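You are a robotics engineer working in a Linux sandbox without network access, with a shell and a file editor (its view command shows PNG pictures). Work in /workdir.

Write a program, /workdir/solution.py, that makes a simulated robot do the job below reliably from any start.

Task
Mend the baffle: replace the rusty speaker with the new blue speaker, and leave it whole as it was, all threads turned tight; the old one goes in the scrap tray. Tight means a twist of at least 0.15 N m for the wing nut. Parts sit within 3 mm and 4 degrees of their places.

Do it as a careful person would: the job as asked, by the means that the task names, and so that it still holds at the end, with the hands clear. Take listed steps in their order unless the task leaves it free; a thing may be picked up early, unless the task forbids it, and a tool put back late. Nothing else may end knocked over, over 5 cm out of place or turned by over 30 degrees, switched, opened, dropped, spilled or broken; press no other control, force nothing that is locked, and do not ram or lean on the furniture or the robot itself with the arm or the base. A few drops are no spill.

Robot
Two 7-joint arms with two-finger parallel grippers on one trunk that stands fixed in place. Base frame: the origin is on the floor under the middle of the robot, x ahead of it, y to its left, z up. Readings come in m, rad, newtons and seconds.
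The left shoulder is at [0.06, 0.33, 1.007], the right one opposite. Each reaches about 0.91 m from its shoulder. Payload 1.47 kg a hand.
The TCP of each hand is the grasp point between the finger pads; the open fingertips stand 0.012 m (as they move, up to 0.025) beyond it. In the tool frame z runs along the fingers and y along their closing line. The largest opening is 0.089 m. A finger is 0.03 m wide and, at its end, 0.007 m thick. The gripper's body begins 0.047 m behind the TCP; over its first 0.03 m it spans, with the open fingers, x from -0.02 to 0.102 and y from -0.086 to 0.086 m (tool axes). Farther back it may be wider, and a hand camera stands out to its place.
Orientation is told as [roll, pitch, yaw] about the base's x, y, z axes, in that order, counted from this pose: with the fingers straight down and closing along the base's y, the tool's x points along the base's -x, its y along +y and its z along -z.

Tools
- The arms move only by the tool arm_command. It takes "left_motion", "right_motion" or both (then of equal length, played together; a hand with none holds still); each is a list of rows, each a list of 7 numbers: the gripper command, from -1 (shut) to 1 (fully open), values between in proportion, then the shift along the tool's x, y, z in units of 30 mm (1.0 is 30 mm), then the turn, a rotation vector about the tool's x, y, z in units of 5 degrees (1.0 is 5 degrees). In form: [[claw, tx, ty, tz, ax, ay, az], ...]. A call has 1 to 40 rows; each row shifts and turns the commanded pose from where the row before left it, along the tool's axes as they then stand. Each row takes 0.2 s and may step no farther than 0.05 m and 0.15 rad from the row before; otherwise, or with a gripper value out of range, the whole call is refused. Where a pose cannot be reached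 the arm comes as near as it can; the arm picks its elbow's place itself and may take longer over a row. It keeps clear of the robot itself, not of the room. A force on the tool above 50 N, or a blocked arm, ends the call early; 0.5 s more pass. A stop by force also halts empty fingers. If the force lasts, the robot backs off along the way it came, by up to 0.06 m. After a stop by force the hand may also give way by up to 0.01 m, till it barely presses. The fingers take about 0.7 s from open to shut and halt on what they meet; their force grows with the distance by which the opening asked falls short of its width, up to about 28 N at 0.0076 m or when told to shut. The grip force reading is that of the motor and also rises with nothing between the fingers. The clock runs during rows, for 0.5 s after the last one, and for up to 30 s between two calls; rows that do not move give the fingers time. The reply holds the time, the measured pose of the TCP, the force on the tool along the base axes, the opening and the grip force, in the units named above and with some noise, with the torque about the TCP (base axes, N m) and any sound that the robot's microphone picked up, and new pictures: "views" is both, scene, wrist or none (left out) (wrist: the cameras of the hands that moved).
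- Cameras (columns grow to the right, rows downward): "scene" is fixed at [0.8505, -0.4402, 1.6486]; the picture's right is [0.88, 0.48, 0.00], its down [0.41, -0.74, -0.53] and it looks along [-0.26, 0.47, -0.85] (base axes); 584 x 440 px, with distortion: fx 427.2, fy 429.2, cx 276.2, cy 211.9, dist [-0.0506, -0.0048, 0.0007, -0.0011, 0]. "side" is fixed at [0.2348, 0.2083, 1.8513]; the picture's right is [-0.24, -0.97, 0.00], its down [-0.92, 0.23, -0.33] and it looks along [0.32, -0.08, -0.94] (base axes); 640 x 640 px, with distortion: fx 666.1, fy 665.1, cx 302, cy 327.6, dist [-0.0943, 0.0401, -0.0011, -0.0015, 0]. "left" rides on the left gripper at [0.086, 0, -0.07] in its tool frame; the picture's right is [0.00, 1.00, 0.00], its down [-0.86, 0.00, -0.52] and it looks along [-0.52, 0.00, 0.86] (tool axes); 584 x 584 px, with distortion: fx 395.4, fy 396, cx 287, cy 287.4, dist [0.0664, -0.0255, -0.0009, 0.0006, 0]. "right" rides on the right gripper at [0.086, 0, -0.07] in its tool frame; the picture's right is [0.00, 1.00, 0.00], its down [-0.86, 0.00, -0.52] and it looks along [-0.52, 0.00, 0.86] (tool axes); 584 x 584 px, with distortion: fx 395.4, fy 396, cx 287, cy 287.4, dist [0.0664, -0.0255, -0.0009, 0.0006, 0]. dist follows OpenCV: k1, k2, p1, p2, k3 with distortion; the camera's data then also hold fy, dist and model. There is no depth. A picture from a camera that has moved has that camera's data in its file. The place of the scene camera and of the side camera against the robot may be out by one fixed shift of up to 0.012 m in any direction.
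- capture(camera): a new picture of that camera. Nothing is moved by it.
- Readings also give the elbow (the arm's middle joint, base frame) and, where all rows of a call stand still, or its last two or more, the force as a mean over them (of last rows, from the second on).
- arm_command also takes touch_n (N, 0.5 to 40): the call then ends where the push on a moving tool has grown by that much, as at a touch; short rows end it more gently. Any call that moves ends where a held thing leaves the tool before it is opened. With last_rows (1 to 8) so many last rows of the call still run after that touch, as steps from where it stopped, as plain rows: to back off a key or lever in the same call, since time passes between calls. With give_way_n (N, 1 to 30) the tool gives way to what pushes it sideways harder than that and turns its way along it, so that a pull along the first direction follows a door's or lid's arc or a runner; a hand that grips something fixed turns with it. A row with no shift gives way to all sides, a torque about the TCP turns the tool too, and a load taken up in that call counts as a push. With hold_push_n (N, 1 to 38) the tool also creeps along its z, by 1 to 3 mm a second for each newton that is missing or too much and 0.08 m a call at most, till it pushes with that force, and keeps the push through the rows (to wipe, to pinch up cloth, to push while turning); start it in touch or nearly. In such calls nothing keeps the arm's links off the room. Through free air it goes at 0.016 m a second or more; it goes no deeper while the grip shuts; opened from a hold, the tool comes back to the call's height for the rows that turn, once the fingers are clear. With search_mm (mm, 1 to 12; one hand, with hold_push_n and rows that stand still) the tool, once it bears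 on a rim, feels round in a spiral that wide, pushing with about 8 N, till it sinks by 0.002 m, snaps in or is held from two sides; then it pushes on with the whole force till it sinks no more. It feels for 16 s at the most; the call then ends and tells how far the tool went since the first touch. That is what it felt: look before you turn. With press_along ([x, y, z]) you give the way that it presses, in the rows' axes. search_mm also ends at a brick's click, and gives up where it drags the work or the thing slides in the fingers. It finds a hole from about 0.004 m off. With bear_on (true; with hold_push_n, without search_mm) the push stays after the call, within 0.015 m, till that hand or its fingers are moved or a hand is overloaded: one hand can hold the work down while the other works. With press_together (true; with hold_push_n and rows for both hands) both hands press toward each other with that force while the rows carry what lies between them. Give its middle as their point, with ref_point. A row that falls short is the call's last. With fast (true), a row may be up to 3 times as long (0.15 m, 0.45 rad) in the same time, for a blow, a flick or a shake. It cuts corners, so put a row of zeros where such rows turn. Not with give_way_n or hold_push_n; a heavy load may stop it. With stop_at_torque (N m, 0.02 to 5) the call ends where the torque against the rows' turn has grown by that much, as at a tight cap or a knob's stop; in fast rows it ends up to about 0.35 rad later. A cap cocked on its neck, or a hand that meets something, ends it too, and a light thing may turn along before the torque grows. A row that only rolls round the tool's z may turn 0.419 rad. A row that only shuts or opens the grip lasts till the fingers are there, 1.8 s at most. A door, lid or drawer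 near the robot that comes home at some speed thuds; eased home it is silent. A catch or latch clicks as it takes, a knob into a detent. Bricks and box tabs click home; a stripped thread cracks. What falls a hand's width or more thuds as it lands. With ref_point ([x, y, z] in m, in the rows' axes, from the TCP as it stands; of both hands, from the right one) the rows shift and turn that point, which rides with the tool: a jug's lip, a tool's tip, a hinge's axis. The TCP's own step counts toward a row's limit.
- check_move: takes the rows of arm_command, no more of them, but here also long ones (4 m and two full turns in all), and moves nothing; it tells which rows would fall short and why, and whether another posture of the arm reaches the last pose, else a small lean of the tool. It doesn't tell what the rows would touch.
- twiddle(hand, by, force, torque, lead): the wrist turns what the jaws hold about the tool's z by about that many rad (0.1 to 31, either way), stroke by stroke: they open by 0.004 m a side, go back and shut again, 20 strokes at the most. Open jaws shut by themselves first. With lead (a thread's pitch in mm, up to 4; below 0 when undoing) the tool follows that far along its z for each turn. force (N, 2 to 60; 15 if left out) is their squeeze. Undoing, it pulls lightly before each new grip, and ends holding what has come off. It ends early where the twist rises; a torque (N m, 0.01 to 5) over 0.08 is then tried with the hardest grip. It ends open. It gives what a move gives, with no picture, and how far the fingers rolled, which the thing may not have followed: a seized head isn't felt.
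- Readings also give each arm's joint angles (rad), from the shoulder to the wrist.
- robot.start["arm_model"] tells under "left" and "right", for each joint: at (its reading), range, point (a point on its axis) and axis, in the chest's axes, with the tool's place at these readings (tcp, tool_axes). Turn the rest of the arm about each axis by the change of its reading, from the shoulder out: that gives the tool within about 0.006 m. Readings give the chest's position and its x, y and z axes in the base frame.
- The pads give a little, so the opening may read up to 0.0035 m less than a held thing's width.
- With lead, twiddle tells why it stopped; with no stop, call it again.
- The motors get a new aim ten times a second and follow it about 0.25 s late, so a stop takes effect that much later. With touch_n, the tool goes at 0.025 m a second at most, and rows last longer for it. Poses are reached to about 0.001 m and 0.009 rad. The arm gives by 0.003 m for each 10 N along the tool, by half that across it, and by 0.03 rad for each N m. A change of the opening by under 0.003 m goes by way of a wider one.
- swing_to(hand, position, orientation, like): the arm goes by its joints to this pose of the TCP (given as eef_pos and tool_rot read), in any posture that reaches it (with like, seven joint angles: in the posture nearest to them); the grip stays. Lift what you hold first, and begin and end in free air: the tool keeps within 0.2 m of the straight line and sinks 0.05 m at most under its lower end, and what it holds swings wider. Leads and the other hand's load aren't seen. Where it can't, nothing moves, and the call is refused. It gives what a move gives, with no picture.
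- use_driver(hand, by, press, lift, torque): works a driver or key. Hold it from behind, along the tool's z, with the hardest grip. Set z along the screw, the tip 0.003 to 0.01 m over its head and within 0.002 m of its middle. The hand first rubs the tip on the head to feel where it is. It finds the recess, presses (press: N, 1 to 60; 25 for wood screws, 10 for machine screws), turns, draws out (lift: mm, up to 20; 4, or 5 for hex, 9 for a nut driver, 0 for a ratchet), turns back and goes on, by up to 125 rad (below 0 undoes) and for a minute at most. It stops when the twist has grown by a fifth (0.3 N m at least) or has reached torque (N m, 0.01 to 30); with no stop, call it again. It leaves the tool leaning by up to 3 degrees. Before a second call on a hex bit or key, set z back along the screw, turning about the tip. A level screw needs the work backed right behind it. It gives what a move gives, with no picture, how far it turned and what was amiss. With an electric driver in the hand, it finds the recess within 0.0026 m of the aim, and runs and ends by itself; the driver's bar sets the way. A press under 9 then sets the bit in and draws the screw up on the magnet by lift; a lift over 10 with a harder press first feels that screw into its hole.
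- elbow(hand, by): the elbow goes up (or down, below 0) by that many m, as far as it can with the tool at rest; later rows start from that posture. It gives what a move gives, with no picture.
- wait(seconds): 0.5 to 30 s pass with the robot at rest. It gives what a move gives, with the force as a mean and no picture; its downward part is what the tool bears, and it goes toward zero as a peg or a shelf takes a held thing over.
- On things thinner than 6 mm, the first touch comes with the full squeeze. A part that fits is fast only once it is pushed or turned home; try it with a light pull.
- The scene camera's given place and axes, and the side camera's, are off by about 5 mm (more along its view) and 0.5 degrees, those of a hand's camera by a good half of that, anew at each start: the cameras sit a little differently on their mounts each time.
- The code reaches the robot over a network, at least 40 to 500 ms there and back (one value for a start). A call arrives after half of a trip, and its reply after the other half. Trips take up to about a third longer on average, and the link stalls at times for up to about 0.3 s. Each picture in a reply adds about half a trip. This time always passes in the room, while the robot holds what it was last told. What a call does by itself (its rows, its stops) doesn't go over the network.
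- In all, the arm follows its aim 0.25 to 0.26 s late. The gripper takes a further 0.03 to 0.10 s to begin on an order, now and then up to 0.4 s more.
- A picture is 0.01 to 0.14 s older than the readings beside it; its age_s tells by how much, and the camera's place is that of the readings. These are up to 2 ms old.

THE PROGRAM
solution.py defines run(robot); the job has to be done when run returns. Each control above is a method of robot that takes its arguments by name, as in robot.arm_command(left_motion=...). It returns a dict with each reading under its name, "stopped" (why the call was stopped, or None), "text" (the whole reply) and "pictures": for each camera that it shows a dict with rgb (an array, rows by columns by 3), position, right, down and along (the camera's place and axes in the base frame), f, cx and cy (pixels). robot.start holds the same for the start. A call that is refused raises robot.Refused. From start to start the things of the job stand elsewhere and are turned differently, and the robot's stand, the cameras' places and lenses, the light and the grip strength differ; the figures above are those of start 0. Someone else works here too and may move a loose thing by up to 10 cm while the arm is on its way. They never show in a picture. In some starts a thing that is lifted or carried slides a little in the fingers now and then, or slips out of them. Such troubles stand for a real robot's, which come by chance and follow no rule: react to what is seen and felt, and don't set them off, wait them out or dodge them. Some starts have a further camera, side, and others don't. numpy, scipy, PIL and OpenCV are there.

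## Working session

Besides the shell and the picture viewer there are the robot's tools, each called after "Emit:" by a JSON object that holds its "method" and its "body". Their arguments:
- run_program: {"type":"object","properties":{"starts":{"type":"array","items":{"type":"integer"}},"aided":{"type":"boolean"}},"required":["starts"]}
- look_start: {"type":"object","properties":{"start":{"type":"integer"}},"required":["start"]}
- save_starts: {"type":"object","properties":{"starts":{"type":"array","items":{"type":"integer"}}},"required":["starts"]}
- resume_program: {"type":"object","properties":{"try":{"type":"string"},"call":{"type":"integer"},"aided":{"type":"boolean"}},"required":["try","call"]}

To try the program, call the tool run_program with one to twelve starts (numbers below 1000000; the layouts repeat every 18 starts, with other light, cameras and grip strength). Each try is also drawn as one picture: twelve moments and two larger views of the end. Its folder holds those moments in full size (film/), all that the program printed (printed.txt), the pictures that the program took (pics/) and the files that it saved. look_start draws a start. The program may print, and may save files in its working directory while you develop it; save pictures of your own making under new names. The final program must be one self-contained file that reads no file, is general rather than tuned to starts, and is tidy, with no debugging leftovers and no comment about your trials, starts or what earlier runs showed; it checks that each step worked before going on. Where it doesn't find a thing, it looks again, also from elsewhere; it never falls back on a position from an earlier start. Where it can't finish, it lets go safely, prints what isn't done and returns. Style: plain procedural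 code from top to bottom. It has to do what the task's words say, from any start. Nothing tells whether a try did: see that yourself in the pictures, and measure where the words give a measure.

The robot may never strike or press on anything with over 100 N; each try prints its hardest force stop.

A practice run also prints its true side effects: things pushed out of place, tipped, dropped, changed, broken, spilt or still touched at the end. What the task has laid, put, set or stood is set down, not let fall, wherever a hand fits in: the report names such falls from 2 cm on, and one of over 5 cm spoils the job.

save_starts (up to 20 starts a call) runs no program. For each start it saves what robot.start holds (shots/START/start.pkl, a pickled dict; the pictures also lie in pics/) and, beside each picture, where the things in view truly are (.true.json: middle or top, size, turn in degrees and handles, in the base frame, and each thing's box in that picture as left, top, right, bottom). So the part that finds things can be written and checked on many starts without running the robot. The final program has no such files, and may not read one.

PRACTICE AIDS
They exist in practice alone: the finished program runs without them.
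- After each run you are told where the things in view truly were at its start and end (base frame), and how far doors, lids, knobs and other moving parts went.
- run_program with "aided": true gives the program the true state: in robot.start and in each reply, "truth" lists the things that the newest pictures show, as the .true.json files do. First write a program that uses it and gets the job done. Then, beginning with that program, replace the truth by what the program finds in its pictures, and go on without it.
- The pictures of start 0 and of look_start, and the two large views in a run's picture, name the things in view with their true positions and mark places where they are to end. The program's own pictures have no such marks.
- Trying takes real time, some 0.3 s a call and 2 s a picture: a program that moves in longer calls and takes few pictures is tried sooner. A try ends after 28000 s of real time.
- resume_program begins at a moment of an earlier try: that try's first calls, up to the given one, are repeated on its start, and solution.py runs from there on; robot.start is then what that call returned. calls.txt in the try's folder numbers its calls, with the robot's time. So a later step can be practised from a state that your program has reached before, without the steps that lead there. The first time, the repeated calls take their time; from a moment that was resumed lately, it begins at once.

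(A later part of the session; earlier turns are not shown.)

```bash
cd /workdir; cat dev/p2_move.py
```

```text
# ---------------------------------------------------------------- moving the arms

def shoulder(hand):
    return np.array(world['reading']['chest position']) + [0.06, 0.33 * SIDES[hand], 0]


def bearing(hand, place):
    way = place - shoulder(hand)
    return np.arctan2(way[1], way[0])


def pointing(hand, place, turn=0.0, lean=0.0):
    """A tool pose with the fingers down and leaning away from the shoulder; at turn 0 the camera is on the far side."""
    return pose_of(place, bearing(hand, place), (0, -lean, 0)) @ pose_of(yaw=turn) @ DOWN


def turn_of(hand, pose):
    return wrap(yaw_of(pose @ DOWN) - bearing(hand, pose[:3, 3]))


def backed(pose, by):
    return pose @ pose_of(-UP * by)


def stretch(hand, pose):
    return np.linalg.norm(at(pose, -UP * WRIST) - shoulder(hand))


def least_lean(hand, place, back=0.0):
    """How far the tool has to lean to reach a place, or a pose that far back from it."""
    leans = np.arange(0, 0.9, 0.02)
    return next((lean for lean in leans if stretch(hand, backed(pointing(hand, place, 0, lean), back)) <= REACH), leans[-1])


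def over_table(place, height):
    return np.array([place[0], place[1], world['table'] + height])


def tool(hand):
    return tool_pose(hand, world['reading'])


def play(hand, waypoints, **options):
    """Runs the tool through (opening, pose) waypoints and returns why it was stopped, or None."""
    stopped = None
    while waypoints and not stopped:
        rows = []
        for opening, pose in waypoints[:40]:
            step = between(aim[hand], pose)
            rows.append(np.r_[2 * opening / WIDEST - 1, step[:3, 3] / 0.03, rotvec_of(step) / np.radians(5)].tolist())
            aim[hand], jaws[hand] = pose, opening
        waypoints = waypoints[40:]
        world['reading'] = world['robot'].arm_command(**{hand + '_motion': rows}, **options)
        stopped = world['reading']['stopped']
        miss = between(aim[hand], tool(hand))
        trust = 1.0 if stopped or 'hold_push_n' in options else 0.35
        r = world['reading']; world['calls'] = world.get('calls', 0) + 1  #DEV
        log('    .', world['calls'], hand[0], len(rows), desc(tool(hand) @ DOWN), 'miss', ((tool(hand) - aim[hand])[:3, 3] * 1000).round(1), 'F', r[hand + '_wrist_force'], 'T', r[hand + '_ft_torque'], 'op %.1f gf %.0f' % (r[hand + '_opening'] * 1000, r[hand + '_grasp_force']), 'j7 %.2f' % r[hand + '_joint angles'][6], *[l[:110] for l in r['text'].split('\n') if not l.startswith(('left_', 'right_', 'chest', 'time', 'left joints allow', 'right joints allow'))])  #DEV
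        aim[hand] = nudged(aim[hand], trust * np.r_[miss[:3, 3], rotvec_of(miss)])
    return stopped


def route(hand, goal, step):
    """Poses on a straight line to the goal; the wrist turns the way that keeps it off its stops."""
    ends = []
    for pose in (aim[hand], goal):
        heading = bearing(hand, pose[:3, 3]) + turn_of(hand, pose)
        ends.append(np.r_[pose[:3, 3], heading, rotvec_of(pose_of(yaw=-heading) @ pose @ DOWN)])
    change = ends[1] - ends[0]
    count = int(max(np.linalg.norm(change[:3]), abs(change[3]) / 8 + np.linalg.norm(change[4:]) / 3) / step) + 1
    return [pose_of(row[:3], row[3], row[4:]) @ DOWN for row in np.linspace(*ends, count + 1)[1:]]


def move(hand, goal, step=0.018, opening=None, **options):
    opening = jaws[hand] if opening is None else opening
    return play(hand, [(opening, pose) for pose in route(hand, goal, step)], fast=step > 0.018, **options)


def shift(hand, by, step=0.018, **options):
    offsets = np.linspace(np.zeros(3), by, int(np.linalg.norm(by) / step) + 2)[1:]
    return play(hand, [(jaws[hand], pose_of(offset) @ aim[hand]) for offset in offsets], **options)


def grip(hand, opening):
    play(hand, [(opening, aim[hand])])


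def ease(hand, goal, touch=5):
    """Moves slowly through a space that ought to be free."""
    if move(hand, goal, step=0.005, touch_n=touch):
        raise Setback('something is in the way of the %s hand' % hand)


def rise(hand):
    """Takes the hand up till its fingertips are clear of every part."""
    gap = world['table'] + CLEAR_HEIGHT - aim[hand][2, 3]
    if gap > 0.003:
        shift(hand, UP * gap)


def travel(hand, goal, opening):
    """Takes the empty hand up over the parts, across, and down to the goal."""
    gap = world['table'] + CLEAR_HEIGHT - goal[2, 3]
    if apart(aim[hand][:3, 3], goal[:3, 3]) > 0.005 or gap <= 0:
        rise(hand)
        if move(hand, raised(goal, max(gap, 0)), 0.04, opening):
            raise Setback('the %s arm is blocked' % hand)
    else:
        move(hand, raised(goal, max(aim[hand][2, 3] - goal[2, 3], 0)), 0.04, opening)
    if gap > 0:
        ease(hand, goal)


def rest_pose(hand):
    return pointing(hand, shoulder(hand) + [0.31, 0.11 * SIDES[hand], 0.06])


def unfold(hand):
    """Brings an arm to rest in the posture from which its wrist can turn freely both ways."""
    goal = rest_pose(hand)
    shift(hand, goal[:3, 3] - aim[hand][:3, 3], step=0.04)
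    posture = [-SIDES[hand] * bearing(hand, goal[:3, 3]), -0.5, 0, 2.3, 0, 1.35, 0]
    angles = Rotation.from_matrix(goal[:3, :3] @ np.diag([-1.0, 1.0, -1.0])).as_euler('xyz')
    world['reading'] = world['robot'].swing_to(hand=hand, position=goal[:3, 3].tolist(), orientation=angles.tolist(), like=posture)
    aim[hand] = tool(hand)
    world['calls'] += 1; log('unfold', hand, world['reading'][hand + '_joint angles'], world['reading']['stopped'])  #DEV


def rest(hand):
    travel(hand, rest_pose(hand), WIDEST)


# ---------------------------------------------------------------- looking for parts

def snap(camera):
    reply = world['robot'].capture(camera=camera)
    view = make_view(camera, reply['pictures'][camera], world['reading'])
    world['calls'] += 1; view['number'] = world['calls']; view['truth'] = reply.get('truth', [])  #DEV
    pickle.dump((camera, dict(reply['pictures'][camera], rgb=cv2.imencode('.png', reply['pictures'][camera]['rgb'])[1]), {k: v for k, v in world['reading'].items() if k != 'pictures'}, view['truth'], dict(mount), dict(seen), dict(aim), dict(jaws), dict(load), {k: v for k, v in world.items() if k not in ('robot', 'log', 'reading')}), open('v%04d.pkl' % view['number'], 'wb'))  #DEV
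    return view


def look(hand, place, back=0.2, turn=0.0):
    """A picture from that far above a place, with the other arm out of the way."""
    for other in SIDES:
        if other != hand and apart(aim[other][:3, 3], rest_pose(other)[:3, 3]) > 0.02:
            rest(other)
    travel(hand, backed(pointing(hand, place, turn, least_lean(hand, place, back)), back), WIDEST)
    return snap(hand)


def fixed_views():
    return [snap(camera) for camera in world['fixed cameras']]


def likely_poses(views, name, middle, half, cell=0.004):
    """Up to three different poses at which a part may lie."""
    period, levels, _, _ = SIGHT[name]
    poses = []
    for _, pose in search(views, ZONES[name], middle, half, world['table'] + np.array(levels), period, cell):
        on_board = name == 'tray' and apart(pose[:3, 3], seen['board'][:3, 3]) < 0.2
        if not on_board and all(apart(pose[:3, 3], other[:3, 3]) > 0.03 for other in poses):
            poses.append(pose)
    return poses[:3]


def confirm(view, name, guess):
    """The exact pose of a part that is about as guessed, or None."""
    _, _, spread, enough = SIGHT[name]
    for reaches in ((14, 7, 3, 3), (40, 25, 14, 7, 3, 3)):
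        pose, agree = fit([view], name, guess, spread, reaches)
        log('  fit', name, desc(pose), 'agree %.2f' % agree, 'from', desc(guess), true(view, name))  #DEV
        if agree >= enough:
            return pose
    return None


def spot(view, name, near):
    """The pose of a part that shows near that place in a picture, or None."""
    last = [seen[name]] if apart(seen[name][:3, 3], near) < 0.01 else []
    for guess in last + likely_poses([view], name, near, 0.16):
        pose = confirm(view, name, guess)
        if pose is not None:
            return squared_up(pose, yaw_of(seen[name])) if SIGHT[name][0] else pose
    return None


def table_wide(views, name):
    return likely_poses(views, name, shoulder('left') + [0.54, -0.18, 0], 0.7, 0.006)


def places_to_try(hand, name):
    """Where to look for a part, with the distance and the wrist's turn: first where it was, then all over the table."""
    yield seen[name][:3, 3], 0.2, 0.0
    yield seen[name][:3, 3], 0.3, 1.2
    sweep = [look(hand, over_table(shoulder(hand) + [0.52, y, 0], 0), 0.34) for y in (0.3, 0, -0.3)]
    rest(hand)
    for pose in table_wide(sweep + fixed_views(), name):
        if apart(pose[:3, 3], shoulder(hand)) < 1:
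            yield pose[:3, 3], 0.3, 0.0


def find(hand, name):
    """The pose of a part as the hand's camera sees it from close above."""
    for place, back, turn in places_to_try(hand, name):
        world['view'] = look(hand, place, back, turn)
        pose = spot(world['view'], name, place)
        if pose is not None and (back > 0.2 or apart(pose[:3, 3], place) > 0.03):
            world['view'] = look(hand, pose[:3, 3])
            pose = spot(world['view'], name, pose[:3, 3])
        if pose is not None:
            seen[name] = pose
            return pose
    raise Setback('the %s is nowhere to be seen' % name)


# ---------------------------------------------------------------- holding parts

def kind_of(name):
    return name.split()[-1]


def held(hand):
    return tool(hand) @ load[hand]['hold']


def tool_for(hand, goal):
    """The pose of the tool that puts what it holds at the goal."""
    return goal @ np.linalg.inv(load[hand]['hold'])


def check_hold(hand):
    name, reading = load[hand]['name'], world['reading']
    low, high = GRIP_WIDTHS[kind_of(name)]
    if not low < reading[hand + '_opening'] < high or reading[hand + '_grasp_force'] < 6:
        raise Setback('the %s is not in the fingers' % name)


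def take_hold(hand, name, part):
    grip(hand, 0)
    load[hand] = {'name': name, 'hold': between(tool(hand), part), 'origin': tool(hand)}
    check_hold(hand)


def release(hand, opening):
    seen[load[hand]['name']] = held(hand)
    del load[hand]
    grip(hand, opening)


def pick_up(hand, name, grasp, opening):
    """Grips a part with the tool at that pose, which follows the part if a last look shows it a little elsewhere."""
    travel(hand, backed(grasp, 0.055), opening)
    part = confirm(snap(hand), name, seen[name])
    if part is None:
        raise Setback('the %s is no longer where it was' % name)
    ease(hand, part @ between(seen[name], grasp))
    take_hold(hand, name, part)


def carry_height(hand):
    return world['table'] + CARRY_HEIGHTS[kind_of(load[hand]['name'])]


def lift(hand, pull):
    """Lifts what the hand holds clear of the other parts, gently at first; it must come up with no more than that pull."""
    gap = max(carry_height(hand) - held(hand)[2, 3], 0.012)
    stuck = shift(hand, UP * min(gap, 0.025), step=0.002, touch_n=pull)
    check_hold(hand)
    if stuck:
        raise Setback('the %s is stuck' % load[hand]['name'])
    if gap > 0.027:
        shift(hand, UP * (gap - 0.025), step=0.012)
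        check_hold(hand)


def measure_hold(hand):
    """Looks at the part in the hand, which may have slid in the fingers, and returns its pose."""
    world['view'] = snap(hand)
    part = confirm(world['view'], load[hand]['name'], held(hand))
    if part is None:
        raise Setback('the %s has shifted in the fingers' % load[hand]['name'])
    log('  hold changed by', (between(held(hand), part)[:3, 3] * 1000).round(1), np.degrees(rotvec_of(between(held(hand), part))).round(1))  #DEV
    load[hand]['hold'] = between(tool(hand), part)
    return part


def carry(hand, goal):
    """Takes the lifted part over the goal."""
    stopped = move(hand, tool_for(hand, raised(goal, carry_height(hand) - goal[2, 3])))
    check_hold(hand)
    if stopped:
        raise Setback('the %s met something on its way' % load[hand]['name'])


def lower(hand, goal, touch, gap=0.008):
    """Lowers the part in the hand till it bears, the last gap slowly, and returns how far above the goal it then is."""
    if not move(hand, tool_for(hand, raised(goal, gap)), step=0.004, touch_n=touch):
        shift(hand, -UP * (gap + 0.006), step=0.0012, touch_n=touch)
    check_hold(hand)
    return held(hand)[2, 3] - goal[2, 3]


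def feel_in(hand, goal, push, width):
    """Feels round for the opening that the part has just missed, and returns how far above the goal it then is."""
    play(hand, [(0, aim[hand])] * 3, hold_push_n=push, search_mm=width, press_along=(-UP @ aim[hand][:3, :3]).tolist())
    check_hold(hand)
    return held(hand)[2, 3] - goal[2, 3]


def back_off(hand):
    """Frees a hand after a setback; what it still holds goes back where it came from."""
    if hand in load and world['reading'][hand + '_opening'] > 0.0012:
        origin = load[hand]['origin']
        if apart(origin[:3, 3], aim[hand][:3, 3]) > 0.01:
            shift(hand, UP * max(carry_height(hand) - held(hand)[2, 3], 0), step=0.005, touch_n=15)
            move(hand, raised(origin, max(aim[hand][2, 3] - origin[2, 3], 0)))
        if aim[hand][2, 3] > origin[2, 3] + 0.001:
            move(hand, raised(origin, -0.004), step=0.003, touch_n=4)
    if hand in load:
        release(hand, min(world['reading'][hand + '_opening'] + 0.018, WIDEST))
    rise(hand)
```

```bash
cd /workdir; cat dev/p3_job.py
```

```text
# ---------------------------------------------------------------- getting ready
# Each step looks first. It returns True when it finds its work done; else it works on it and is called again.

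def on_board(height, offset=(0, 0), yaw=0.0):
    return seen['board'] @ pose_of([*offset, height], yaw)


def survey():
    start = world['robot'].start
    for hand in SIDES:
        unfold(hand)
    views = [make_view(name, picture, start) for name, picture in start['pictures'].items()] + fixed_views()
    for name in ('board', 'tray', 'blue speaker'):
        seen[name] = table_wide(views, name)[0]
        log('survey', name, desc(seen[name]), true(views[-1], name))  #DEV
    find('left', 'blue speaker')
    world['home'] = find('left', 'board')
    return True


def outline(pose, half, corners):
    angles = np.arange(0, 2 * np.pi, np.pi / 24)
    points = np.c_[np.cos(angles), np.sin(angles), 0 * angles]
    return at(pose, half * (points / abs(points).max(1, keepdims=True) if corners else points))


def working_place(board):
    """The nearest place for the board where the upright hand reaches every nut, clear of the tray and the new speaker."""
    x, y = grid(0.11, 0.005)
    shifts = np.stack([x, y, 0 * x], -1).reshape(-1, 1, 3)
    wrists = at(board, [[*np.multiply(corner, offset), 0.07 + WRIST] for corner in CORNERS for offset in (STUD_SPACING, PARKING)])
    short = np.linalg.norm(wrists + shifts - shoulder('left'), axis=2).max(1) - REACH + 0.014
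    others = np.r_[outline(seen['blue speaker'], SPEAKER_RADIUS, False), outline(seen['tray'], TRAY_HALF, True)]
    beyond = abs(at(np.linalg.inv(board), others - shifts)[..., :2]) - BOARD_HALF
    gap = np.linalg.norm(np.maximum(beyond, 0), axis=2).min(1)
    cost = np.linalg.norm(shifts[:, 0], axis=1) + 10 * np.maximum(short, 0) + 5 * np.maximum(0.02 - gap, 0)
    return pose_of(shifts[cost.argmin(), 0]) @ board


def magnet_grasp(hand, speaker, goal, turn=0.0):
    """The tool's pose on a speaker's magnet, leaning as much as it takes to reach the goal too."""
    tops = [over_table(pose[:3, 3], CARRY_HEIGHTS['speaker'] + MAGNET_GRIP) for pose in (speaker, goal)]
    lean = max(least_lean(hand, top) for top in tops) / np.cos(turn)
    heading = bearing(hand, speaker[:3, 3]) + turn - yaw_of(speaker)
    return speaker @ pose_of(UP * (MAGNET_GRIP + 0.01 * lean), heading, (0, -lean, 0)) @ DOWN


def slide_board(goal):
    """Slides the board by the magnet of the speaker that is clamped in it."""
    pick_up('left', 'board', magnet_grasp('left', on_board(RECESS_FLOOR), goal), WIDEST)
    move('left', tool_for('left', goal), step=0.004, touch_n=20)
    release('left', WIDEST)
    seen['board'] = pose_of(over_table(seen['board'][:3, 3], 0), yaw_of(seen['board']))


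def bring_board_in_reach():
    board = find('left', 'board')
    goal = working_place(board)
    log('working place', desc(goal))  #DEV
    if apart(goal[:3, 3], board[:3, 3]) < 0.008:
        return True
    slide_board(goal)
    return False


def calibrate():
    """Measures the table's height by touch, the left camera's place on its mount, and how the old label lies."""
    middle = on_board(WOOD_TOP)[:3, 3]
    views = []
    for back, turns in ((0.19, (-2.3, -0.8, 0.8, 2.3)), (0.13, (2.3, 0.8, -0.8, -2.3))):
        for turn, aside in zip(turns, (0.04, -0.04, 0.04, -0.04)):
            views.append(look('left', at(pointing('left', middle, turn), [-0.025, aside, 0]), back, turn))
    board, agree = fit(views, 'board', seen['board'], np.add(FLAT, [0, 0, 0.01, 0, 0, 0]), (25, 14, 7, 3))
    log('calibrate', desc(board), agree, true(views[0], 'board'))  #DEV
    if agree < 0.7:
        find('left', 'board')
        return False
    seen['board'] = board
    travel('left', raised(parking(CORNERS[0]), finger_length(0) + 0.012) @ DOWN, 0)
    if not shift('left', -UP * 0.024, step=0.001, touch_n=2):
        raise Setback('the board is not under the fingers')
    table = tool('left')[2, 3] - finger_length(0) - WOOD_TOP
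    if abs(table - board[2, 3]) > 0.009:
        raise Setback('the fingers met something other than the board')
    world['table'] = table
    seen['board'], agree = fit(views, 'board', raised(board, table - board[2, 3]), FLAT)
    mount['left'] = views[0]['error']
    seen['rusty speaker'], _ = fit(views, 'rusty speaker', on_board(RECESS_FLOOR), [0.002, 0.002, 0, 0, 0, 0], (3, 3))
    seen['ring'] = on_board(RING_SEAT)
    world['label'] = label_print(views[4:], seen['rusty speaker'])
    log('calibrated', desc(seen['board']), agree, (mount['left'] * 1000).round(1), desc(seen['rusty speaker']))  #DEV
    return True


# ---------------------------------------------------------------- wing nuts

def stud_of(corner):
    return on_board(STUD_TOP, np.multiply(corner, STUD_SPACING))[:3, 3]


def parking(corner):
    """Where the nut of that corner waits on the board, with its x pointing outward."""
    return on_board(WOOD_TOP, PARKING * corner, corner[1] * np.pi / 2)


def wings_toward(nut, heading):
    """A nut's pose, counted from the wing that points nearer to that heading."""
    return pose_of(nut[:3, 3], heading + wrap(yaw_of(nut) - heading, np.pi))


def close_view(place, heading):
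    travel('left', pose_of(over_table(place, 0.09), heading) @ DOWN, WING_CLEAR)
    return snap('left')


def nut_on(corner):
    """The pose of the nut on that corner's stud, or None."""
    stud = stud_of(corner)
    view = close_view(stud, bearing('left', stud))
    nut, overlap = fit_nut([view], [pose_of(stud - UP * 0.011, yaw) for yaw in np.arange(6) * np.pi / 6], [UP], stud)
    log('  nut on', corner, desc(nut), 'overlap %.2f' % overlap, true(view, 'wing nut', stud))  #DEV
    if overlap < 0.25:
        return None
    return pose_of(over_table(stud, np.clip(nut[2, 3] + 0.001 - world['table'], NUT_SEAT, NUT_FREE)), yaw_of(nut))


def nut_at(place):
    """The pose of a nut that stands upright near that pose, or None."""
    view = close_view(place[:3, 3], yaw_of(place))
    spots = brass_spots(view, place[:3, 3], 0.03, place[2, 3] + 0.007)
    if not spots:
        log('  no nut at', desc(place), true(view, 'wing nut'))  #DEV
        return None
    guesses = [pose_of(spot - UP * 0.007, yaw) for spot in spots for yaw in np.arange(6) * np.pi / 6]
    nut, overlap = fit_nut([view], guesses, np.eye(3)[:2])
    log('  nut at', desc(nut), 'overlap %.2f' % overlap, true(view, 'wing nut', place[:3, 3]))  #DEV
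    return wings_toward(nut, yaw_of(place)) if overlap > 0.6 else None


def work_nut(nut, way, strokes, torque):
    """Turns a nut by half turns (way 1 undoes it) with its wings loose between the fingers.

    Returns its new pose and the number of strokes after which the twist reached that torque, or None.
    """
    place, facing = nut[:3, 3] + UP * WING_GRIP, bearing('left', nut[:3, 3])
    travel('left', pose_of(place, yaw_of(wings_toward(nut, facing))) @ DOWN, WING_CLEAR)
    for stroke in range(1, strokes + 1):
        if stroke == 1:
            grip('left', SLOT)
        else:
            back = route('left', pointing('left', place, -way * STROKE), 0.052)
            play('left', [(WING_CLEAR, pose) for pose in [aim['left'], *back, back[-1]]] + [(SLOT, back[-1])], fast=True)
        place[2] = world['table'] + WING_GRIP + np.clip(place[2] + way * PITCH / 2 - WING_GRIP - world['table'], NUT_SEAT, NUT_FREE)
        for _ in range(3):
            stopped = move('left', pointing('left', place, way * STROKE), 0.052, SLOT, stop_at_torque=torque)
            if stopped is None or 'torque' in stopped:
                break
        nut = pose_of(place - UP * WING_GRIP, yaw_of(tool('left') @ DOWN) - way * 0.2)
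        if stopped:
            break
    grip('left', WING_CLEAR)
    if stopped and 'torque' not in stopped:
        raise Setback('a wing nut cannot be turned')
    return nut, stroke if stopped else None


def grip_nut(nut):
    """Grips a nut by its hub, with the camera over the wing that its x points to."""
    grasp = raised(nut, HUB_GRIP) @ DOWN
    travel('left', raised(grasp, WING_GRIP - HUB_GRIP + 0.002), WING_CLEAR)
    grip('left', NARROW)
    move('left', grasp, step=0.002, touch_n=4)
    take_hold('left', 'wing nut', nut)
    load['left']['hold'][1, 3] = 0


def remove_nut(corner):
    find('left', 'board')
    nut = nut_on(corner)
    if nut is None:
        return nut_at(parking(corner)) is not None
    nut, jammed = work_nut(nut, 1, round((world['table'] + NUT_FREE - nut[2, 3]) / (PITCH / 2)) + 3, 0.7)
    if jammed:
        raise Setback('a wing nut does not come loose')
    grip_nut(wings_toward(pose_of(over_table(nut[:3, 3], NUT_FREE), yaw_of(nut)), yaw_of(parking(corner))))
    lift('left', 5)
    carry('left', parking(corner))
    lower('left', parking(corner), 2)
    release('left', NARROW)
    return nut_at(parking(corner)) is not None


def put_nut_on(corner):
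    nut = nut_at(parking(corner))
    if nut is None:
        raise Setback('a wing nut is not where it was put')
    goal = pose_of(over_table(stud_of(corner), NUT_FREE), yaw_of(nut))
    grip_nut(nut)
    lift('left', 5)
    carry('left', goal)
    gap = lower('left', goal, 2.5, 0.011)
    if gap > 0.002:
        gap = feel_in('left', goal, 5, 3)
    log('  nut gap %.1f' % (gap * 1000))  #DEV
    if abs(gap) > 0.002:
        raise Setback('a wing nut does not go on its stud')
    release('left', WING_CLEAR)


def screw_nut_on(corner, torque):
    find('left', 'board')
    nut = nut_on(corner)
    if nut is None:
        put_nut_on(corner)
        nut = nut_on(corner)
    if nut is None:
        return False
    nut, strokes = work_nut(nut, -1, 18, torque)
    log('  strokes', strokes)  #DEV
    return strokes is not None and nut_on(corner) is not None


# ---------------------------------------------------------------- the ring

def tab_grasp(ring):
    return ring @ pose_of([-TAB_RADIUS, 0, TAB_GRIP], np.pi / 2) @ DOWN


def free_place():
    """A bare place on the table, within reach, on which the ring can wait."""
    blue = find('left', 'blue speaker')
    middle, half, cell = shoulder('left') + [0.55, 0.1, 0], 0.45, 0.005
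    views = [world['view'], look('left', over_table(blue[:3, 3] + [-0.03, 0.2, 0], 0), 0.3)] + fixed_views()
    bare = np.max([weight * np.prod(from_above([view], kind, middle, half, world['table'], cell), 0)
                   for view in views for kind, weight in (('mat', 1.0), ('blue', 0.9))], 0)
    x, y = grid(half, cell)
    points = np.stack([x + middle[0], y + middle[1], np.full_like(x, world['table'])], -1)
    from_blue = np.linalg.norm(points - blue[:3, 3], axis=2) - SPEAKER_RADIUS
    from_board = abs(at(np.linalg.inv(seen['board']), points)[..., :2]).max(2) - BOARD_HALF
    cost = np.where(np.minimum(from_blue, from_board) < 0.012, 10, 1 - bare).astype(np.float32)
    u, v = grid(0.125, cell)
    choices = []
    for yaw in np.arange(-0.3, 1.2, 0.1):
        along, across = u * np.cos(yaw) + v * np.sin(yaw), v * np.cos(yaw) - u * np.sin(yaw)
        lugs = np.hypot(abs(along) - STUD_SPACING, abs(across) - STUD_SPACING) < 0.02
        footprint = (lugs | (np.hypot(u, v) < RING_OUTER + 0.01)).astype(np.float32)
        total = cv2.filter2D(cost, -1, footprint / footprint.sum(), borderType=cv2.BORDER_REPLICATE)
        wrists = points + at(tab_grasp(pose_of(UP * CARRY_HEIGHTS['ring'], yaw)), -UP * WRIST) - shoulder('left')
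        total += 10 * np.maximum(np.linalg.norm(wrists, axis=2) - REACH + 0.005, 0) + 0.03 * from_board
        total += 0.02 * abs(yaw - np.arctan2(wrists[..., 1], wrists[..., 0]))
        best = np.unravel_index(total.argmin(), total.shape)
        choices.append((total[best], pose_of(points[best], yaw)))
    total, place = min(choices, key=lambda choice: choice[0])
    log('free place', desc(place), total)  #DEV
    cv2.imwrite('free.png', cv2.circle(np.clip(255 - cost * 200, 0, 255).astype(np.uint8), tuple(int(c) for c in (place[:2, 3] - middle[:2] + half) / cell), 18, 100))  #DEV
    if total > 0.3:
        raise Setback('there is no free place for the ring')
    return place


def remove_ring():
    ring = find('left', 'ring')
    if ring[2, 3] < world['table'] + 0.005 and tilt_of(ring) < 0.05:
        return True
    goal = free_place()
    pick_up('left', 'ring', tab_grasp(ring), NARROW)
    lift('left', 9)
    measure_hold('left')
    carry('left', goal)
    measure_hold('left')
    if lower('left', goal, 3) > 0.005:
        raise Setback('the ring does not reach the table')
    release('left', NARROW)
    return False


def sits(part, goal):
    miss = between(goal, part)
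    return np.linalg.norm(miss[:3, 3]) < 0.0025 and np.linalg.norm(rotvec_of(miss)) < np.radians(2.5)


def fit_ring():
    find('left', 'board')
    ring = find('left', 'ring')
    goal = on_board(RING_SEAT)
    if sits(ring, squared_up(goal, yaw_of(ring))):
        return True
    pick_up('left', 'ring', tab_grasp(ring), NARROW)
    lift('left', 9)
    measure_hold('left')
    carry('left', goal)
    measure_hold('left')
    over_studs = STUD_TOP - RING_SEAT + 0.004
    for _ in range(5):
        move('left', tool_for('left', raised(goal, over_studs + 0.004)), step=0.005, touch_n=6)
        check_hold('left')
        measure_hold('left')
        gap = lower('left', goal, 3, over_studs)
        if gap > 0.003:
            gap = feel_in('left', goal, 4, 3)
        ring = measure_hold('left')
        log('  ring gap %.1f' % (gap * 1000), desc(between(goal, ring)))  #DEV
        if ring[2, 3] - goal[2, 3] < 0.004 and tilt_of(ring) < 0.05:
            release('left', NARROW)
            return False
    raise Setback('the ring does not go on its studs')


# ---------------------------------------------------------------- the speakers

def scrap_old_speaker():
    name = 'rusty speaker'
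    leans = {hand: max(least_lean(hand, over_table(seen[thing][:3, 3], 0.135)) for thing in (name, 'tray')) for hand in SIDES}
    hand = 'left' if leans['left'] <= max(leans['right'], 0.3) else 'right'
    if hand not in mount:
        board = find('left', 'board')
        view = look(hand, board[:3, 3])
        if fit([view], 'board', board, np.zeros(6), (25, 14, 7, 3))[1] > 0.7:
            mount[hand] = view['error']
        log('right camera', mount.get(hand))  #DEV
    tray = find(hand, 'tray')
    speaker = find(hand, name)
    offset = between(tray, speaker)[:3, 3]
    if max(abs(offset[:2])) < 0.03 and offset[2] < TRAY_FLOOR + 0.005:
        return True
    pick_up(hand, name, magnet_grasp(hand, speaker, tray), WIDEST)
    lift(hand, 14)
    yaw = yaw_of(measure_hold(hand)) - turn_of(hand, aim[hand]) + bearing(hand, tray[:3, 3]) - bearing(hand, speaker[:3, 3])
    goal = pose_of(over_table(tray[:3, 3], TRAY_FLOOR), yaw)
    carry(hand, goal)
    measure_hold(hand)
    if lower(hand, goal, 3.5) > 0.005:
        raise Setback('the rusty speaker does not reach the floor of the tray')
    release(hand, WIDEST)
    return False


def with_label(speaker):
    """A speaker's pose, turned so that its label lies in it as the old label lay on the board."""
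    turn, match = label_turn(label_print([world['view']], speaker), world['label'])
    log('  label %.1f match %.2f' % (np.degrees(turn), match))  #DEV
    return speaker @ pose_of(yaw=turn) if match > 0.5 else speaker


def fit_new_speaker():
    name = 'blue speaker'
    find('left', 'board')
    speaker = seen[name] = with_label(find('left', name))
    goal = on_board(RECESS_FLOOR)
    if sits(speaker, goal):
        return True
    twist = wrap(yaw_of(goal) - yaw_of(speaker) - bearing('left', goal[:3, 3]) + bearing('left', speaker[:3, 3]))
    grasp = magnet_grasp('left', speaker, goal, np.clip(twist, -2.7, 2.7) - twist)
    while stretch('left', raised(goal, 0.036) @ between(speaker, grasp)) > REACH and abs(twist) > 0.1:
        goal, twist = goal @ pose_of(yaw=-0.2 * twist), 0.8 * twist
    pick_up('left', name, grasp, WIDEST)
    lift('left', 14)
    measure_hold('left')
    carry('left', goal)
    load['left']['hold'] = between(tool('left'), with_label(measure_hold('left')))
    gap = lower('left', goal, 3)
    if gap > 0.003:
        gap = feel_in('left', goal, 6, 4)
    log('  speaker gap %.1f' % (gap * 1000))  #DEV
    if gap > 0.003:
        raise Setback('the blue speaker does not go into the recess')
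    release('left', WIDEST)
    return False


# ---------------------------------------------------------------- the job

def put_board_back():
    board, home = find('left', 'board'), world['home']
    if apart(board[:3, 3], home[:3, 3]) < 0.003 and abs(wrap(yaw_of(board) - yaw_of(home))) < 0.03:
        return True
    slide_board(pose_of(over_table(home[:3, 3], 0), yaw_of(home)))
    return False


def finish(step, arguments):
    """Calls a step till it finds its work done, and says whether it came to that."""
    for _ in range(7):
        log('=====', step.__name__, arguments)  #DEV
        try:
            if step(*arguments):
                return True
        except (Setback, world['robot'].Refused) as setback:
            print('Setback:', setback)
            log('SETBACK', setback)  #DEV
            for hand in SIDES:
                back_off(hand)
    return False


def run(robot):
    world.update(robot=robot, reading=robot.start, table=0.74)
    world['fixed cameras'] = [name for name in robot.start['pictures'] if name not in SIDES]
    for hand in SIDES:
        aim[hand], jaws[hand] = tool(hand), WIDEST
    steps = [('find the parts', survey), ('bring the board within reach', bring_board_in_reach), ('measure the board', calibrate),
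             *[('take the wing nuts off', remove_nut, corner) for corner in CORNERS],
             ('take the ring off', remove_ring), ('scrap the rusty speaker', scrap_old_speaker),
             ('fit the blue speaker', fit_new_speaker), ('put the ring on', fit_ring),
             *[('put the wing nuts on', screw_nut_on, corner, SNUG) for corner in CORNERS],
             *[('tighten the wing nuts', screw_nut_on, corner, TIGHT) for corner in CORNERS],
             ('put the board back', put_board_back)]
    while steps and finish(steps[0][1], steps[0][2:]):
        del steps[0]
    for hand in SIDES:
        back_off(hand)
        move(hand, rest_pose(hand), 0.04, WIDEST)
    print('Not done: ' + '; '.join(dict.fromkeys(step[0] for step in steps)) if steps else 'The baffle is mended.')
```

```bash
cd /workdir; ls runs; grep -v "^ *[0-9]*     \." runs/009_start0/log.txt | cut -c1-200 | head -230
```

```text
002_start0
003_start0
004_start0
004_start1
004_start15
004_start3
004_start6
005_start0
005_start4
005_start9
006_start0
006_start2
006_start4
006_start9
007_start0
007_start10
007_start14
007_start9
009_start0
009_start1
009_start10
009_start3
    0 ===== survey ()
    6 unfold left [-0.325, -0.513, -0.01, 2.234, -0.009, 1.417, 0.009] None
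   12 unfold right [-0.309, -0.508, -0.024, 2.229, -0.012, 1.424, 0.017] None
   12 survey board (618.1 198.0 740.0 y-15.0 t0.0) [#6 true 621 197 foot 740 y-103.0 t0]
   12 survey tray (624.1 -168.0 740.0 y25.0 t0.0) [#6]
   12 survey blue speaker (636.1 510.0 740.0 y0.0 t0.0) [#6 true 645 507 foot 740 y-34.0 t0]
   18   fit blue speaker (642.3 507.4 739.0 y0.0 t0.4) agree 1.00 from (636.1 510.0 740.0 y0.0 t0.0) [#8 true 645 507 foot 740 y-34.0 t0]
   22   fit board (619.0 197.4 740.0 y-12.9 t0.0) agree 1.00 from (618.1 198.0 740.0 y-15.0 t0.0) [#10 true 621 197 foot 740 y-103.0 t0]
   22 ===== bring_board_in_reach ()
   24   fit board (618.8 197.1 740.0 y-13.0 t0.0) agree 1.00 from (619.0 197.4 740.0 y-12.9 t0.0) [#12 true 621 197 foot 740 y-103.0 t0]
   24 working place (618.8 197.1 740.0 y-13.0 t0.0)
   24 ===== calibrate ()
   40 calibrate (621.3 197.0 738.3 y-13.0 t0.0) 0.9727488151658767 [#14 true 621 197 foot 740 y-103.0 t0]
   50 calibrated (621.3 197.0 740.0 y-13.0 t0.0) 0.9691943127962085 [-0.9 -0.8 -1.9  0.5 -4.4 -3.9] (621.2 196.9 764.0 y-13.0 t0.0)
   50 ===== remove_nut ((-1, -1),)
   54   fit board (621.5 197.8 740.0 y-13.1 t0.0) agree 1.00 from (621.3 197.0 740.0 y-13.0 t0.0) [#34 true 621 197 foot 740 y-103.0 t0]
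   59   nut on (-1, -1) (538.3 146.0 773.5 y81.6 t0.0) overlap 0.68 [#37 true 538 145 foot 775 y-103.0 t0]
  179   nut at (552.7 106.5 770.0 y77.3 t0.0) overlap 0.85 [#85 true 553 106 foot 770 y-103.0 t0]
  179 ===== remove_nut ((1, 1),)
  182   fit board (621.3 197.1 740.0 y-13.1 t0.0) agree 0.99 from (621.5 197.8 740.0 y-13.1 t0.0) [#88 true 621 197 foot 740 y-103.0 t0]
  187   nut on (1, 1) (704.5 248.9 775.0 y75.3 t0.0) overlap 0.73 [#91 true 704 249 foot 775 y-103.0 t0]
  273 SETBACK the wing nut is stuck
  276 ===== remove_nut ((1, 1),)
  278   fit board (621.0 196.8 740.0 y-13.0 t0.0) agree 0.99 from (621.3 197.1 740.0 y-13.1 t0.0) [#130 true 621 197 foot 740 y-103.0 t0]
  284   nut on (1, 1) (704.1 248.8 779.3 y77.0 t0.0) overlap 0.76 [#133 true 704 249 foot 780 y-100.0 t0]
  319   nut at (689.3 288.0 770.0 y84.8 t0.0) overlap 0.85 [#155 true 690 288 foot 770 y-96.0 t0]
  319 ===== remove_nut ((-1, 1),)
  323   fit board (620.2 197.0 740.0 y-12.9 t0.0) agree 0.99 from (621.0 196.8 740.0 y-13.0 t0.0) [#158 true 621 197 foot 740 y-103.0 t0]
  328   nut on (-1, 1) (568.1 280.1 773.9 y75.3 t0.0) overlap 0.71 [#161 true 569 280 foot 775 y-103.0 t0]
  442   nut at (596.8 307.5 770.0 y80.1 t0.0) overlap 0.86 [#209 true 597 308 foot 770 y80.0 t0]
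  442 ===== remove_nut ((1, -1),)
  446   fit board (620.4 196.4 740.0 y-12.9 t0.0) agree 0.99 from (620.2 197.0 740.0 y-12.9 t0.0) [#212 true 621 197 foot 740 y-103.0 t0]
  451   nut on (1, -1) (672.5 113.3 774.3 y73.0 t0.0) overlap 0.68 [#215 true 673 114 foot 775 y-103.0 t0]
  566   nut at (643.5 85.8 770.0 y76.2 t0.0) overlap 0.84 [#261 true 644 85 foot 770 y76.0 t0]
  566 ===== remove_ring ()
  570   fit ring (619.7 197.4 771.0 y-13.1 t0.1) agree 0.97 from (621.3 197.0 772.0 y-13.0 t0.0) [#264 true 621 197 foot 772 y-103.0 t0]
  574   fit blue speaker (643.4 508.6 739.4 y-0.0 t0.2) agree 1.00 from (642.3 507.4 739.0 y0.0 t0.4) [#266 true 645 507 foot 740 y-34.0 t0]
  576 free place (745.2 669.9 740.0 y40.1 t0.0) 0.06713158
  582   fit ring (620.1 196.1 769.6 y-13.1 t1.5) agree 0.80 from (619.7 197.4 771.0 y-13.1 t0.1) [#273 true 621 197 foot 772 y-103.0 t0]
  586 SETBACK something is in the way of the left hand
  587 ===== remove_ring ()
  589   fit ring (620.0 197.4 770.9 y-12.9 t0.1) agree 0.98 from (619.7 197.4 771.0 y-13.1 t0.1) [#277 true 621 197 foot 772 y-103.0 t0]
  593   fit blue speaker (643.7 508.7 739.7 y-0.0 t0.2) agree 1.00 from (643.4 508.6 739.4 y-0.0 t0.2) [#279 true 645 507 foot 740 y-34.0 t0]
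  596 free place (535.2 664.9 740.0 y28.6 t0.0) 0.06495378
  602   fit ring (620.6 196.3 772.1 y-13.0 t0.4) agree 0.81 from (620.0 197.4 770.9 y-12.9 t0.1) [#286 true 621 197 foot 772 y-103.0 t0]
  611   fit ring (618.4 197.2 864.3 y-13.0 t0.7) agree 1.00 from (619.0 196.9 864.9 y-13.0 t0.6) [#291 true 619 198 foot 863 y-103.0 t1]
  611   hold changed by [-0.7  0.2 -0.7] [-0.6  0.7 -0. ]
  616   fit ring (534.6 666.3 860.6 y28.8 t1.0) agree 1.00 from (534.5 666.1 863.0 y28.6 t0.4) [#293 true 535 667 foot 858 y-61.0 t1]
  616   hold changed by [ 0.1  0.1 -2.4] [-0.5 -0.4  0.2]
  626 ===== remove_ring ()
  630   fit ring (536.4 664.9 739.1 y28.8 t0.2) agree 0.95 from (536.9 664.4 741.4 y28.9 t0.2) [#299 true 537 665 foot 740 y-61.0 t0]
  630 ===== scrap_old_speaker ()
  638   fit tray (624.4 -172.3 740.0 y25.0 t0.0) agree 0.58 from (624.1 -168.0 740.0 y25.0 t0.0) [#301 true 625 -173 foot 740 y-64.0 t0]
  641   fit rusty speaker (621.6 197.6 765.2 y-13.0 t0.5) agree 0.95 from (621.2 196.9 764.0 y-13.0 t0.0) [#303 true 621 197 foot 764 y-103.0 t0]
  643   fit rusty speaker (621.2 197.3 764.9 y-13.0 t0.4) agree 1.00 from (621.6 197.6 765.2 y-13.0 t0.5) [#305 true 621 197 foot 764 y-103.0 t0]
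  652   fit rusty speaker (621.0 201.2 799.3 y-12.9 t0.2) agree 0.89 from (622.0 199.9 800.4 y-12.9 t0.4) [#310 true 622 201 foot 799 y-103.0 t0]
  652   hold changed by [-1.2  1.1 -1.1] [-0.   0.1 -0. ]
  657   fit rusty speaker (625.3 -174.1 800.8 y-40.8 t0.1) agree 0.89 from (625.4 -173.8 800.6 y-40.8 t0.0) [#312 true 626 -175 foot 801 y-131.0 t0]
  657   hold changed by [ 0.1 -0.2  0.2] [ 0.1  0.  -0. ]
  665 ===== scrap_old_speaker ()
  667   fit tray (624.9 -172.1 740.0 y25.3 t0.0) agree 0.90 from (624.4 -172.3 740.0 y25.0 t0.0) [#318 true 625 -173 foot 740 y-64.0 t0]
  668   fit rusty speaker (624.6 -171.8 743.7 y-40.8 t0.1) agree 1.00 from (624.6 -171.8 744.3 y-40.8 t0.2) [#320 true 625 -172 foot 744 y-131.0 t0]
  668 ===== fit_new_speaker ()
  672   fit board (620.4 197.2 740.0 y-13.0 t0.0) agree 0.99 from (620.4 196.4 740.0 y-12.9 t0.0) [#322 true 621 197 foot 740 y-103.0 t0]
  675   fit blue speaker (643.5 508.0 739.7 y-0.0 t0.0) agree 1.00 from (643.7 508.7 739.7 y-0.0 t0.2) [#324 true 645 507 foot 740 y-34.0 t0]
  675   label 56.0 match 0.94
  681   fit blue speaker (643.9 507.3 739.9 y56.0 t0.1) agree 0.94 from (643.5 508.0 739.7 y56.0 t0.0) [#327 true 645 507 foot 740 y-34.0 t0]
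  690   fit blue speaker (644.4 508.7 798.4 y56.0 t0.1) agree 0.89 from (644.5 508.0 798.5 y56.0 t0.1) [#332 true 645 508 foot 798 y-34.0 t0]
  690   hold changed by [ 0.6  0.5 -0.2] [-0.1 -0.1  0. ]
  695   fit blue speaker (619.0 199.5 801.3 y-13.0 t0.3) agree 0.89 from (619.4 199.7 800.8 y-13.0 t0.2) [#334 true 619 199 foot 801 y-103.0 t0]
  695   hold changed by [-0.4 -0.3  0.5] [0.2 0.  0. ]
  695   label 0.0 match 0.94
  700   speaker gap 0.3
  701 ===== fit_new_speaker ()
  703   fit board (620.6 196.5 740.0 y-13.1 t0.0) agree 0.98 from (620.4 197.2 740.0 y-13.0 t0.0) [#340 true 621 197 foot 740 y-103.0 t0]
  705   fit blue speaker (621.2 197.1 764.8 y-12.9 t0.2) agree 1.00 from (620.8 197.2 764.3 y-12.9 t0.3) [#342 true 621 197 foot 764 y-103.0 t0]
  705   label 0.0 match 0.93
  705 ===== fit_ring ()
  706   fit board (621.3 197.4 740.0 y-13.0 t0.0) agree 0.72 from (620.6 196.5 740.0 y-13.1 t0.0) [#344 true 621 197 foot 740 y-103.0 t0]
  710   fit ring (535.2 665.3 739.0 y28.7 t0.2) agree 0.95 from (536.4 664.9 739.1 y28.8 t0.2) [#346 true 537 665 foot 740 y-61.0 t0]
  716   fit ring (536.8 664.3 739.3 y28.7 t0.1) agree 0.98 from (535.2 665.3 739.0 y28.7 t0.2) [#349 true 537 665 foot 740 y-61.0 t0]
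  726   fit ring (536.9 663.0 864.8 y28.6 t0.7) agree 1.00 from (536.8 663.3 864.9 y28.7 t0.1) [#354 true 537 664 foot 863 y-61.0 t1]
  726   hold changed by [ 0.  -0.3 -0.1] [-0.5  0.2 -0.1]
  732   fit ring (621.0 196.8 866.6 y-12.8 t0.2) agree 1.00 from (621.5 196.9 866.5 y-12.7 t0.3) [#356 true 622 197 foot 863 y-103.0 t1]
  732   hold changed by [-0.5 -0.2  0.1] [-0.1  0.2 -0.1]
  735   fit ring (622.8 197.7 797.7 y-12.8 t0.0) agree 1.00 from (622.6 197.5 797.9 y-12.8 t0.2) [#358 true 623 198 foot 795 y-103.0 t1]
  735   hold changed by [ 0.2  0.2 -0.2] [0.2 0.1 0. ]
  742   fit ring (620.1 196.6 773.5 y-13.0 t1.4) agree 1.00 from (619.7 196.9 773.2 y-12.9 t1.2) [#362 true 621 197 foot 772 y-103.0 t0]
  742   hold changed by [ 0.4 -0.2  0.3] [-0.1 -0.2 -0.1]
  742   ring gap 1.2 (-1.0 -1.1 1.5 y-0.1 t1.4)
  744 ===== fit_ring ()
  747   fit board (620.8 197.3 740.0 y-12.9 t0.0) agree 0.99 from (621.3 197.4 740.0 y-13.0 t0.0) [#366 true 621 197 foot 740 y-103.0 t0]
  750   fit ring (620.7 197.9 771.0 y-13.0 t0.1) agree 0.98 from (620.1 196.6 773.5 y-13.0 t1.4) [#368 true 621 197 foot 772 y-103.0 t0]
  750 ===== screw_nut_on ((-1, -1), 0.12)
  752   fit board (620.2 196.4 740.0 y-13.1 t0.0) agree 0.68 from (620.8 197.3 740.0 y-12.9 t0.0) [#370 true 621 197 foot 740 y-103.0 t0]
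  758   nut on (-1, -1) (537.0 144.6 778.0 y0.0 t0.0) overlap 0.00 [#373]
  764   nut at (552.2 106.6 770.0 y77.3 t0.0) overlap 0.86 [#377 true 552 106 foot 770 y-103.0 t0]
  781   nut gap -0.5
  784   nut on (-1, -1) (537.0 144.6 779.5 y74.7 t0.0) overlap 0.72 [#391 true 537 145 foot 780 y-103.0 t0]
  881   strokes 16
  883   nut on (-1, -1) (537.0 144.6 773.7 y-1.3 t0.0) overlap 0.61 [#429 true 537 145 foot 774 y-177.0 t0]
  883 ===== screw_nut_on ((1, 1), 0.12)
  886   fit board (620.6 197.1 740.0 y-13.0 t0.0) agree 1.00 from (620.2 196.4 740.0 y-13.1 t0.0) [#432 true 620 197 foot 740 y-103.0 t0]
  891   nut on (1, 1) (703.8 249.0 778.0 y0.0 t0.0) overlap 0.00 [#435]
  897   nut at (688.4 287.7 770.0 y85.9 t0.0) overlap 0.86 [#439 true 689 288 foot 770 y-96.0 t0]
  920   nut gap 7.0
  920 SETBACK a wing nut does not go on its stud
  928 ===== screw_nut_on ((1, 1), 0.12)
  929   fit board (620.7 197.3 740.0 y-13.0 t0.0) agree 1.00 from (620.6 197.1 740.0 y-13.0 t0.0) [#456 true 621 197 foot 740 y-103.0 t0]
  935   nut on (1, 1) (703.8 249.3 778.0 y0.0 t0.0) overlap 0.00 [#459]
  942   nut at (688.0 287.8 770.0 y83.7 t0.0) overlap 0.85 [#463 true 688 288 foot 770 y-95.0 t0]
  968   nut gap 4.6
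  968 SETBACK a wing nut does not go on its stud
  976 ===== screw_nut_on ((1, 1), 0.12)
  978   fit board (620.2 197.0 740.0 y-13.0 t0.0) agree 1.00 from (620.7 197.3 740.0 y-13.0 t0.0) [#480 true 621 197 foot 740 y-103.0 t0]
  984   nut on (1, 1) (703.4 248.9 778.0 y0.0 t0.0) overlap 0.00 [#483]
  990   nut at (688.3 287.2 770.0 y83.5 t0.0) overlap 0.84 [#487 true 689 287 foot 770 y-95.0 t0]
 1016   nut gap 6.9
 1016 SETBACK a wing nut does not go on its stud
 1023 ===== screw_nut_on ((1, 1), 0.12)
 1025   fit board (620.6 197.2 740.0 y-13.0 t0.0) agree 0.94 from (620.2 197.0 740.0 y-13.0 t0.0) [#504 true 621 197 foot 740 y-103.0 t0]
 1032   nut on (1, 1) (703.7 249.1 778.0 y0.0 t0.0) overlap 0.00 [#507]
 1038   nut at (688.0 285.9 770.0 y85.0 t0.0) overlap 0.85 [#511 true 689 286 foot 770 y-95.0 t0]
 1062   nut gap 7.1
 1062 SETBACK a wing nut does not go on its stud
 1070 ===== screw_nut_on ((1, 1), 0.12)
 1072   fit board (620.9 196.9 740.0 y-13.1 t0.0) agree 0.97 from (620.6 197.2 740.0 y-13.0 t0.0) [#528 true 621 197 foot 740 y-103.0 t0]
 1078   nut on (1, 1) (704.1 248.7 778.0 y0.0 t0.0) overlap 0.00 [#531]
 1084   nut at (687.5 286.0 770.0 y83.9 t0.0) overlap 0.85 [#535 true 688 286 foot 770 y-96.0 t0]
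 1111   nut gap 5.9
 1111 SETBACK a wing nut does not go on its stud
 1119 ===== screw_nut_on ((1, 1), 0.12)
 1121   fit board (621.0 197.2 740.0 y-13.0 t0.0) agree 0.99 from (620.9 196.9 740.0 y-13.1 t0.0) [#552 true 621 197 foot 740 y-103.0 t0]
 1127   nut on (1, 1) (704.1 249.1 778.0 y0.0 t0.0) overlap 0.00 [#555]
 1133   nut at (686.9 285.8 770.0 y83.5 t0.0) overlap 0.85 [#559 true 688 286 foot 770 y-96.0 t0]
 1160   nut gap 3.7
 1160 SETBACK a wing nut does not go on its stud
 1168 ===== screw_nut_on ((1, 1), 0.12)
 1170   fit board (619.4 197.5 740.0 y-12.9 t0.0) agree 1.00 from (621.0 197.2 740.0 y-13.0 t0.0) [#576 true 620 197 foot 740 y-103.0 t0]
 1175   nut on (1, 1) (702.4 249.6 778.0 y0.0 t0.0) overlap 0.00 [#579]
 1182   nut at (686.5 286.4 770.0 y83.7 t0.0) overlap 0.84 [#583 true 687 286 foot 770 y-96.0 t0]
 1207   nut gap 5.6
 1207 SETBACK a wing nut does not go on its stud
```

```bash
cd /workdir; cat runs/009_start0/printed.txt; ls runs/009_start0 | grep -v "^v0"; cat dev/rv.py; tail -5 runs/009_start0/calls.txt
```

```text
Setback: the wing nut is stuck
Setback: something is in the way of the left hand
Setback: a wing nut does not go on its stud
Setback: a wing nut does not go on its stud
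Setback: a wing nut does not go on its stud
Setback: a wing nut does not go on its stud
Setback: a wing nut does not go on its stud
Setback: a wing nut does not go on its stud
Setback: a wing nut does not go on its stud
Not done: put the wing nuts on; tighten the wing nuts; put the board back
calls.txt
film
film.png
free.png
log.txt
pics
printed.txt
solution.py
import pickle,sys,os
exec(''.join(open('/workdir/dev/'+f).read() for f in ('p0_head.py','p1_see.py','p2_move.py','p3_job.py')))
np.set_printoptions(suppress=True,linewidth=200)
def log(*w): print(*w)
def rv(run,n):
    cam,pic,r,truth,m,s,a,j,l,w=pickle.load(open('/workdir/runs/%s/v%04d.pkl'%(run,n),'rb'))
    for d,e in ((mount,m),(seen,s),(aim,a),(jaws,j),(load,l),(world,w)): d.clear();d.update(e)
    world['reading']=r
    v=make_view(cam,dict(pic,rgb=cv2.imdecode(pic['rgb'],1)),r);v['truth']=truth;v['number']=n
    return v
def draw(v,name=None,pose=None):
    im=v['rgb'].copy()
    im[v['free']==0]=im[v['free']==0]//2+np.array([60,0,0],np.uint8)
    for kind,e in EDGES.get(name,[]):
        P,uv,n,_=trace(v,kind,e,pose,3)
        for a,b in zip(project(v,at(pose,P)),uv):
            cv2.circle(im,tuple(int(c) for c in b.round()),1,(0,255,0) if np.linalg.norm(a-b)<1 else (255,0,255),-1)
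    cv2.putText(im,str(v['number']),(3,16),0,0.6,(255,255,0),2)
    return im
def sheet(ims,cols=3,scale=1):
    ims=[cv2.resize(i,(int(584*scale),int(584*scale)),interpolation=cv2.INTER_AREA) for i in ims]
    ims+=[0*ims[0]]*(-len(ims)%cols)
    cv2.imwrite('/tmp/m.png',np.vstack([np.hstack(ims[k:k+cols]) for k in range(0,len(ims),cols)])[...,::-1])
if __name__=='__main__':
    sheet([draw(rv(sys.argv[1],int(n))) for n in sys.argv[2:]],3 if len(sys.argv)<9 else 4,1 if len(sys.argv)<9 else 0.72)
596 1211.9 s arm_command
597 1213.1 s arm_command
598 1214.7 s arm_command
599 1217.5 s arm_command
600 1218.3 s arm_command
```

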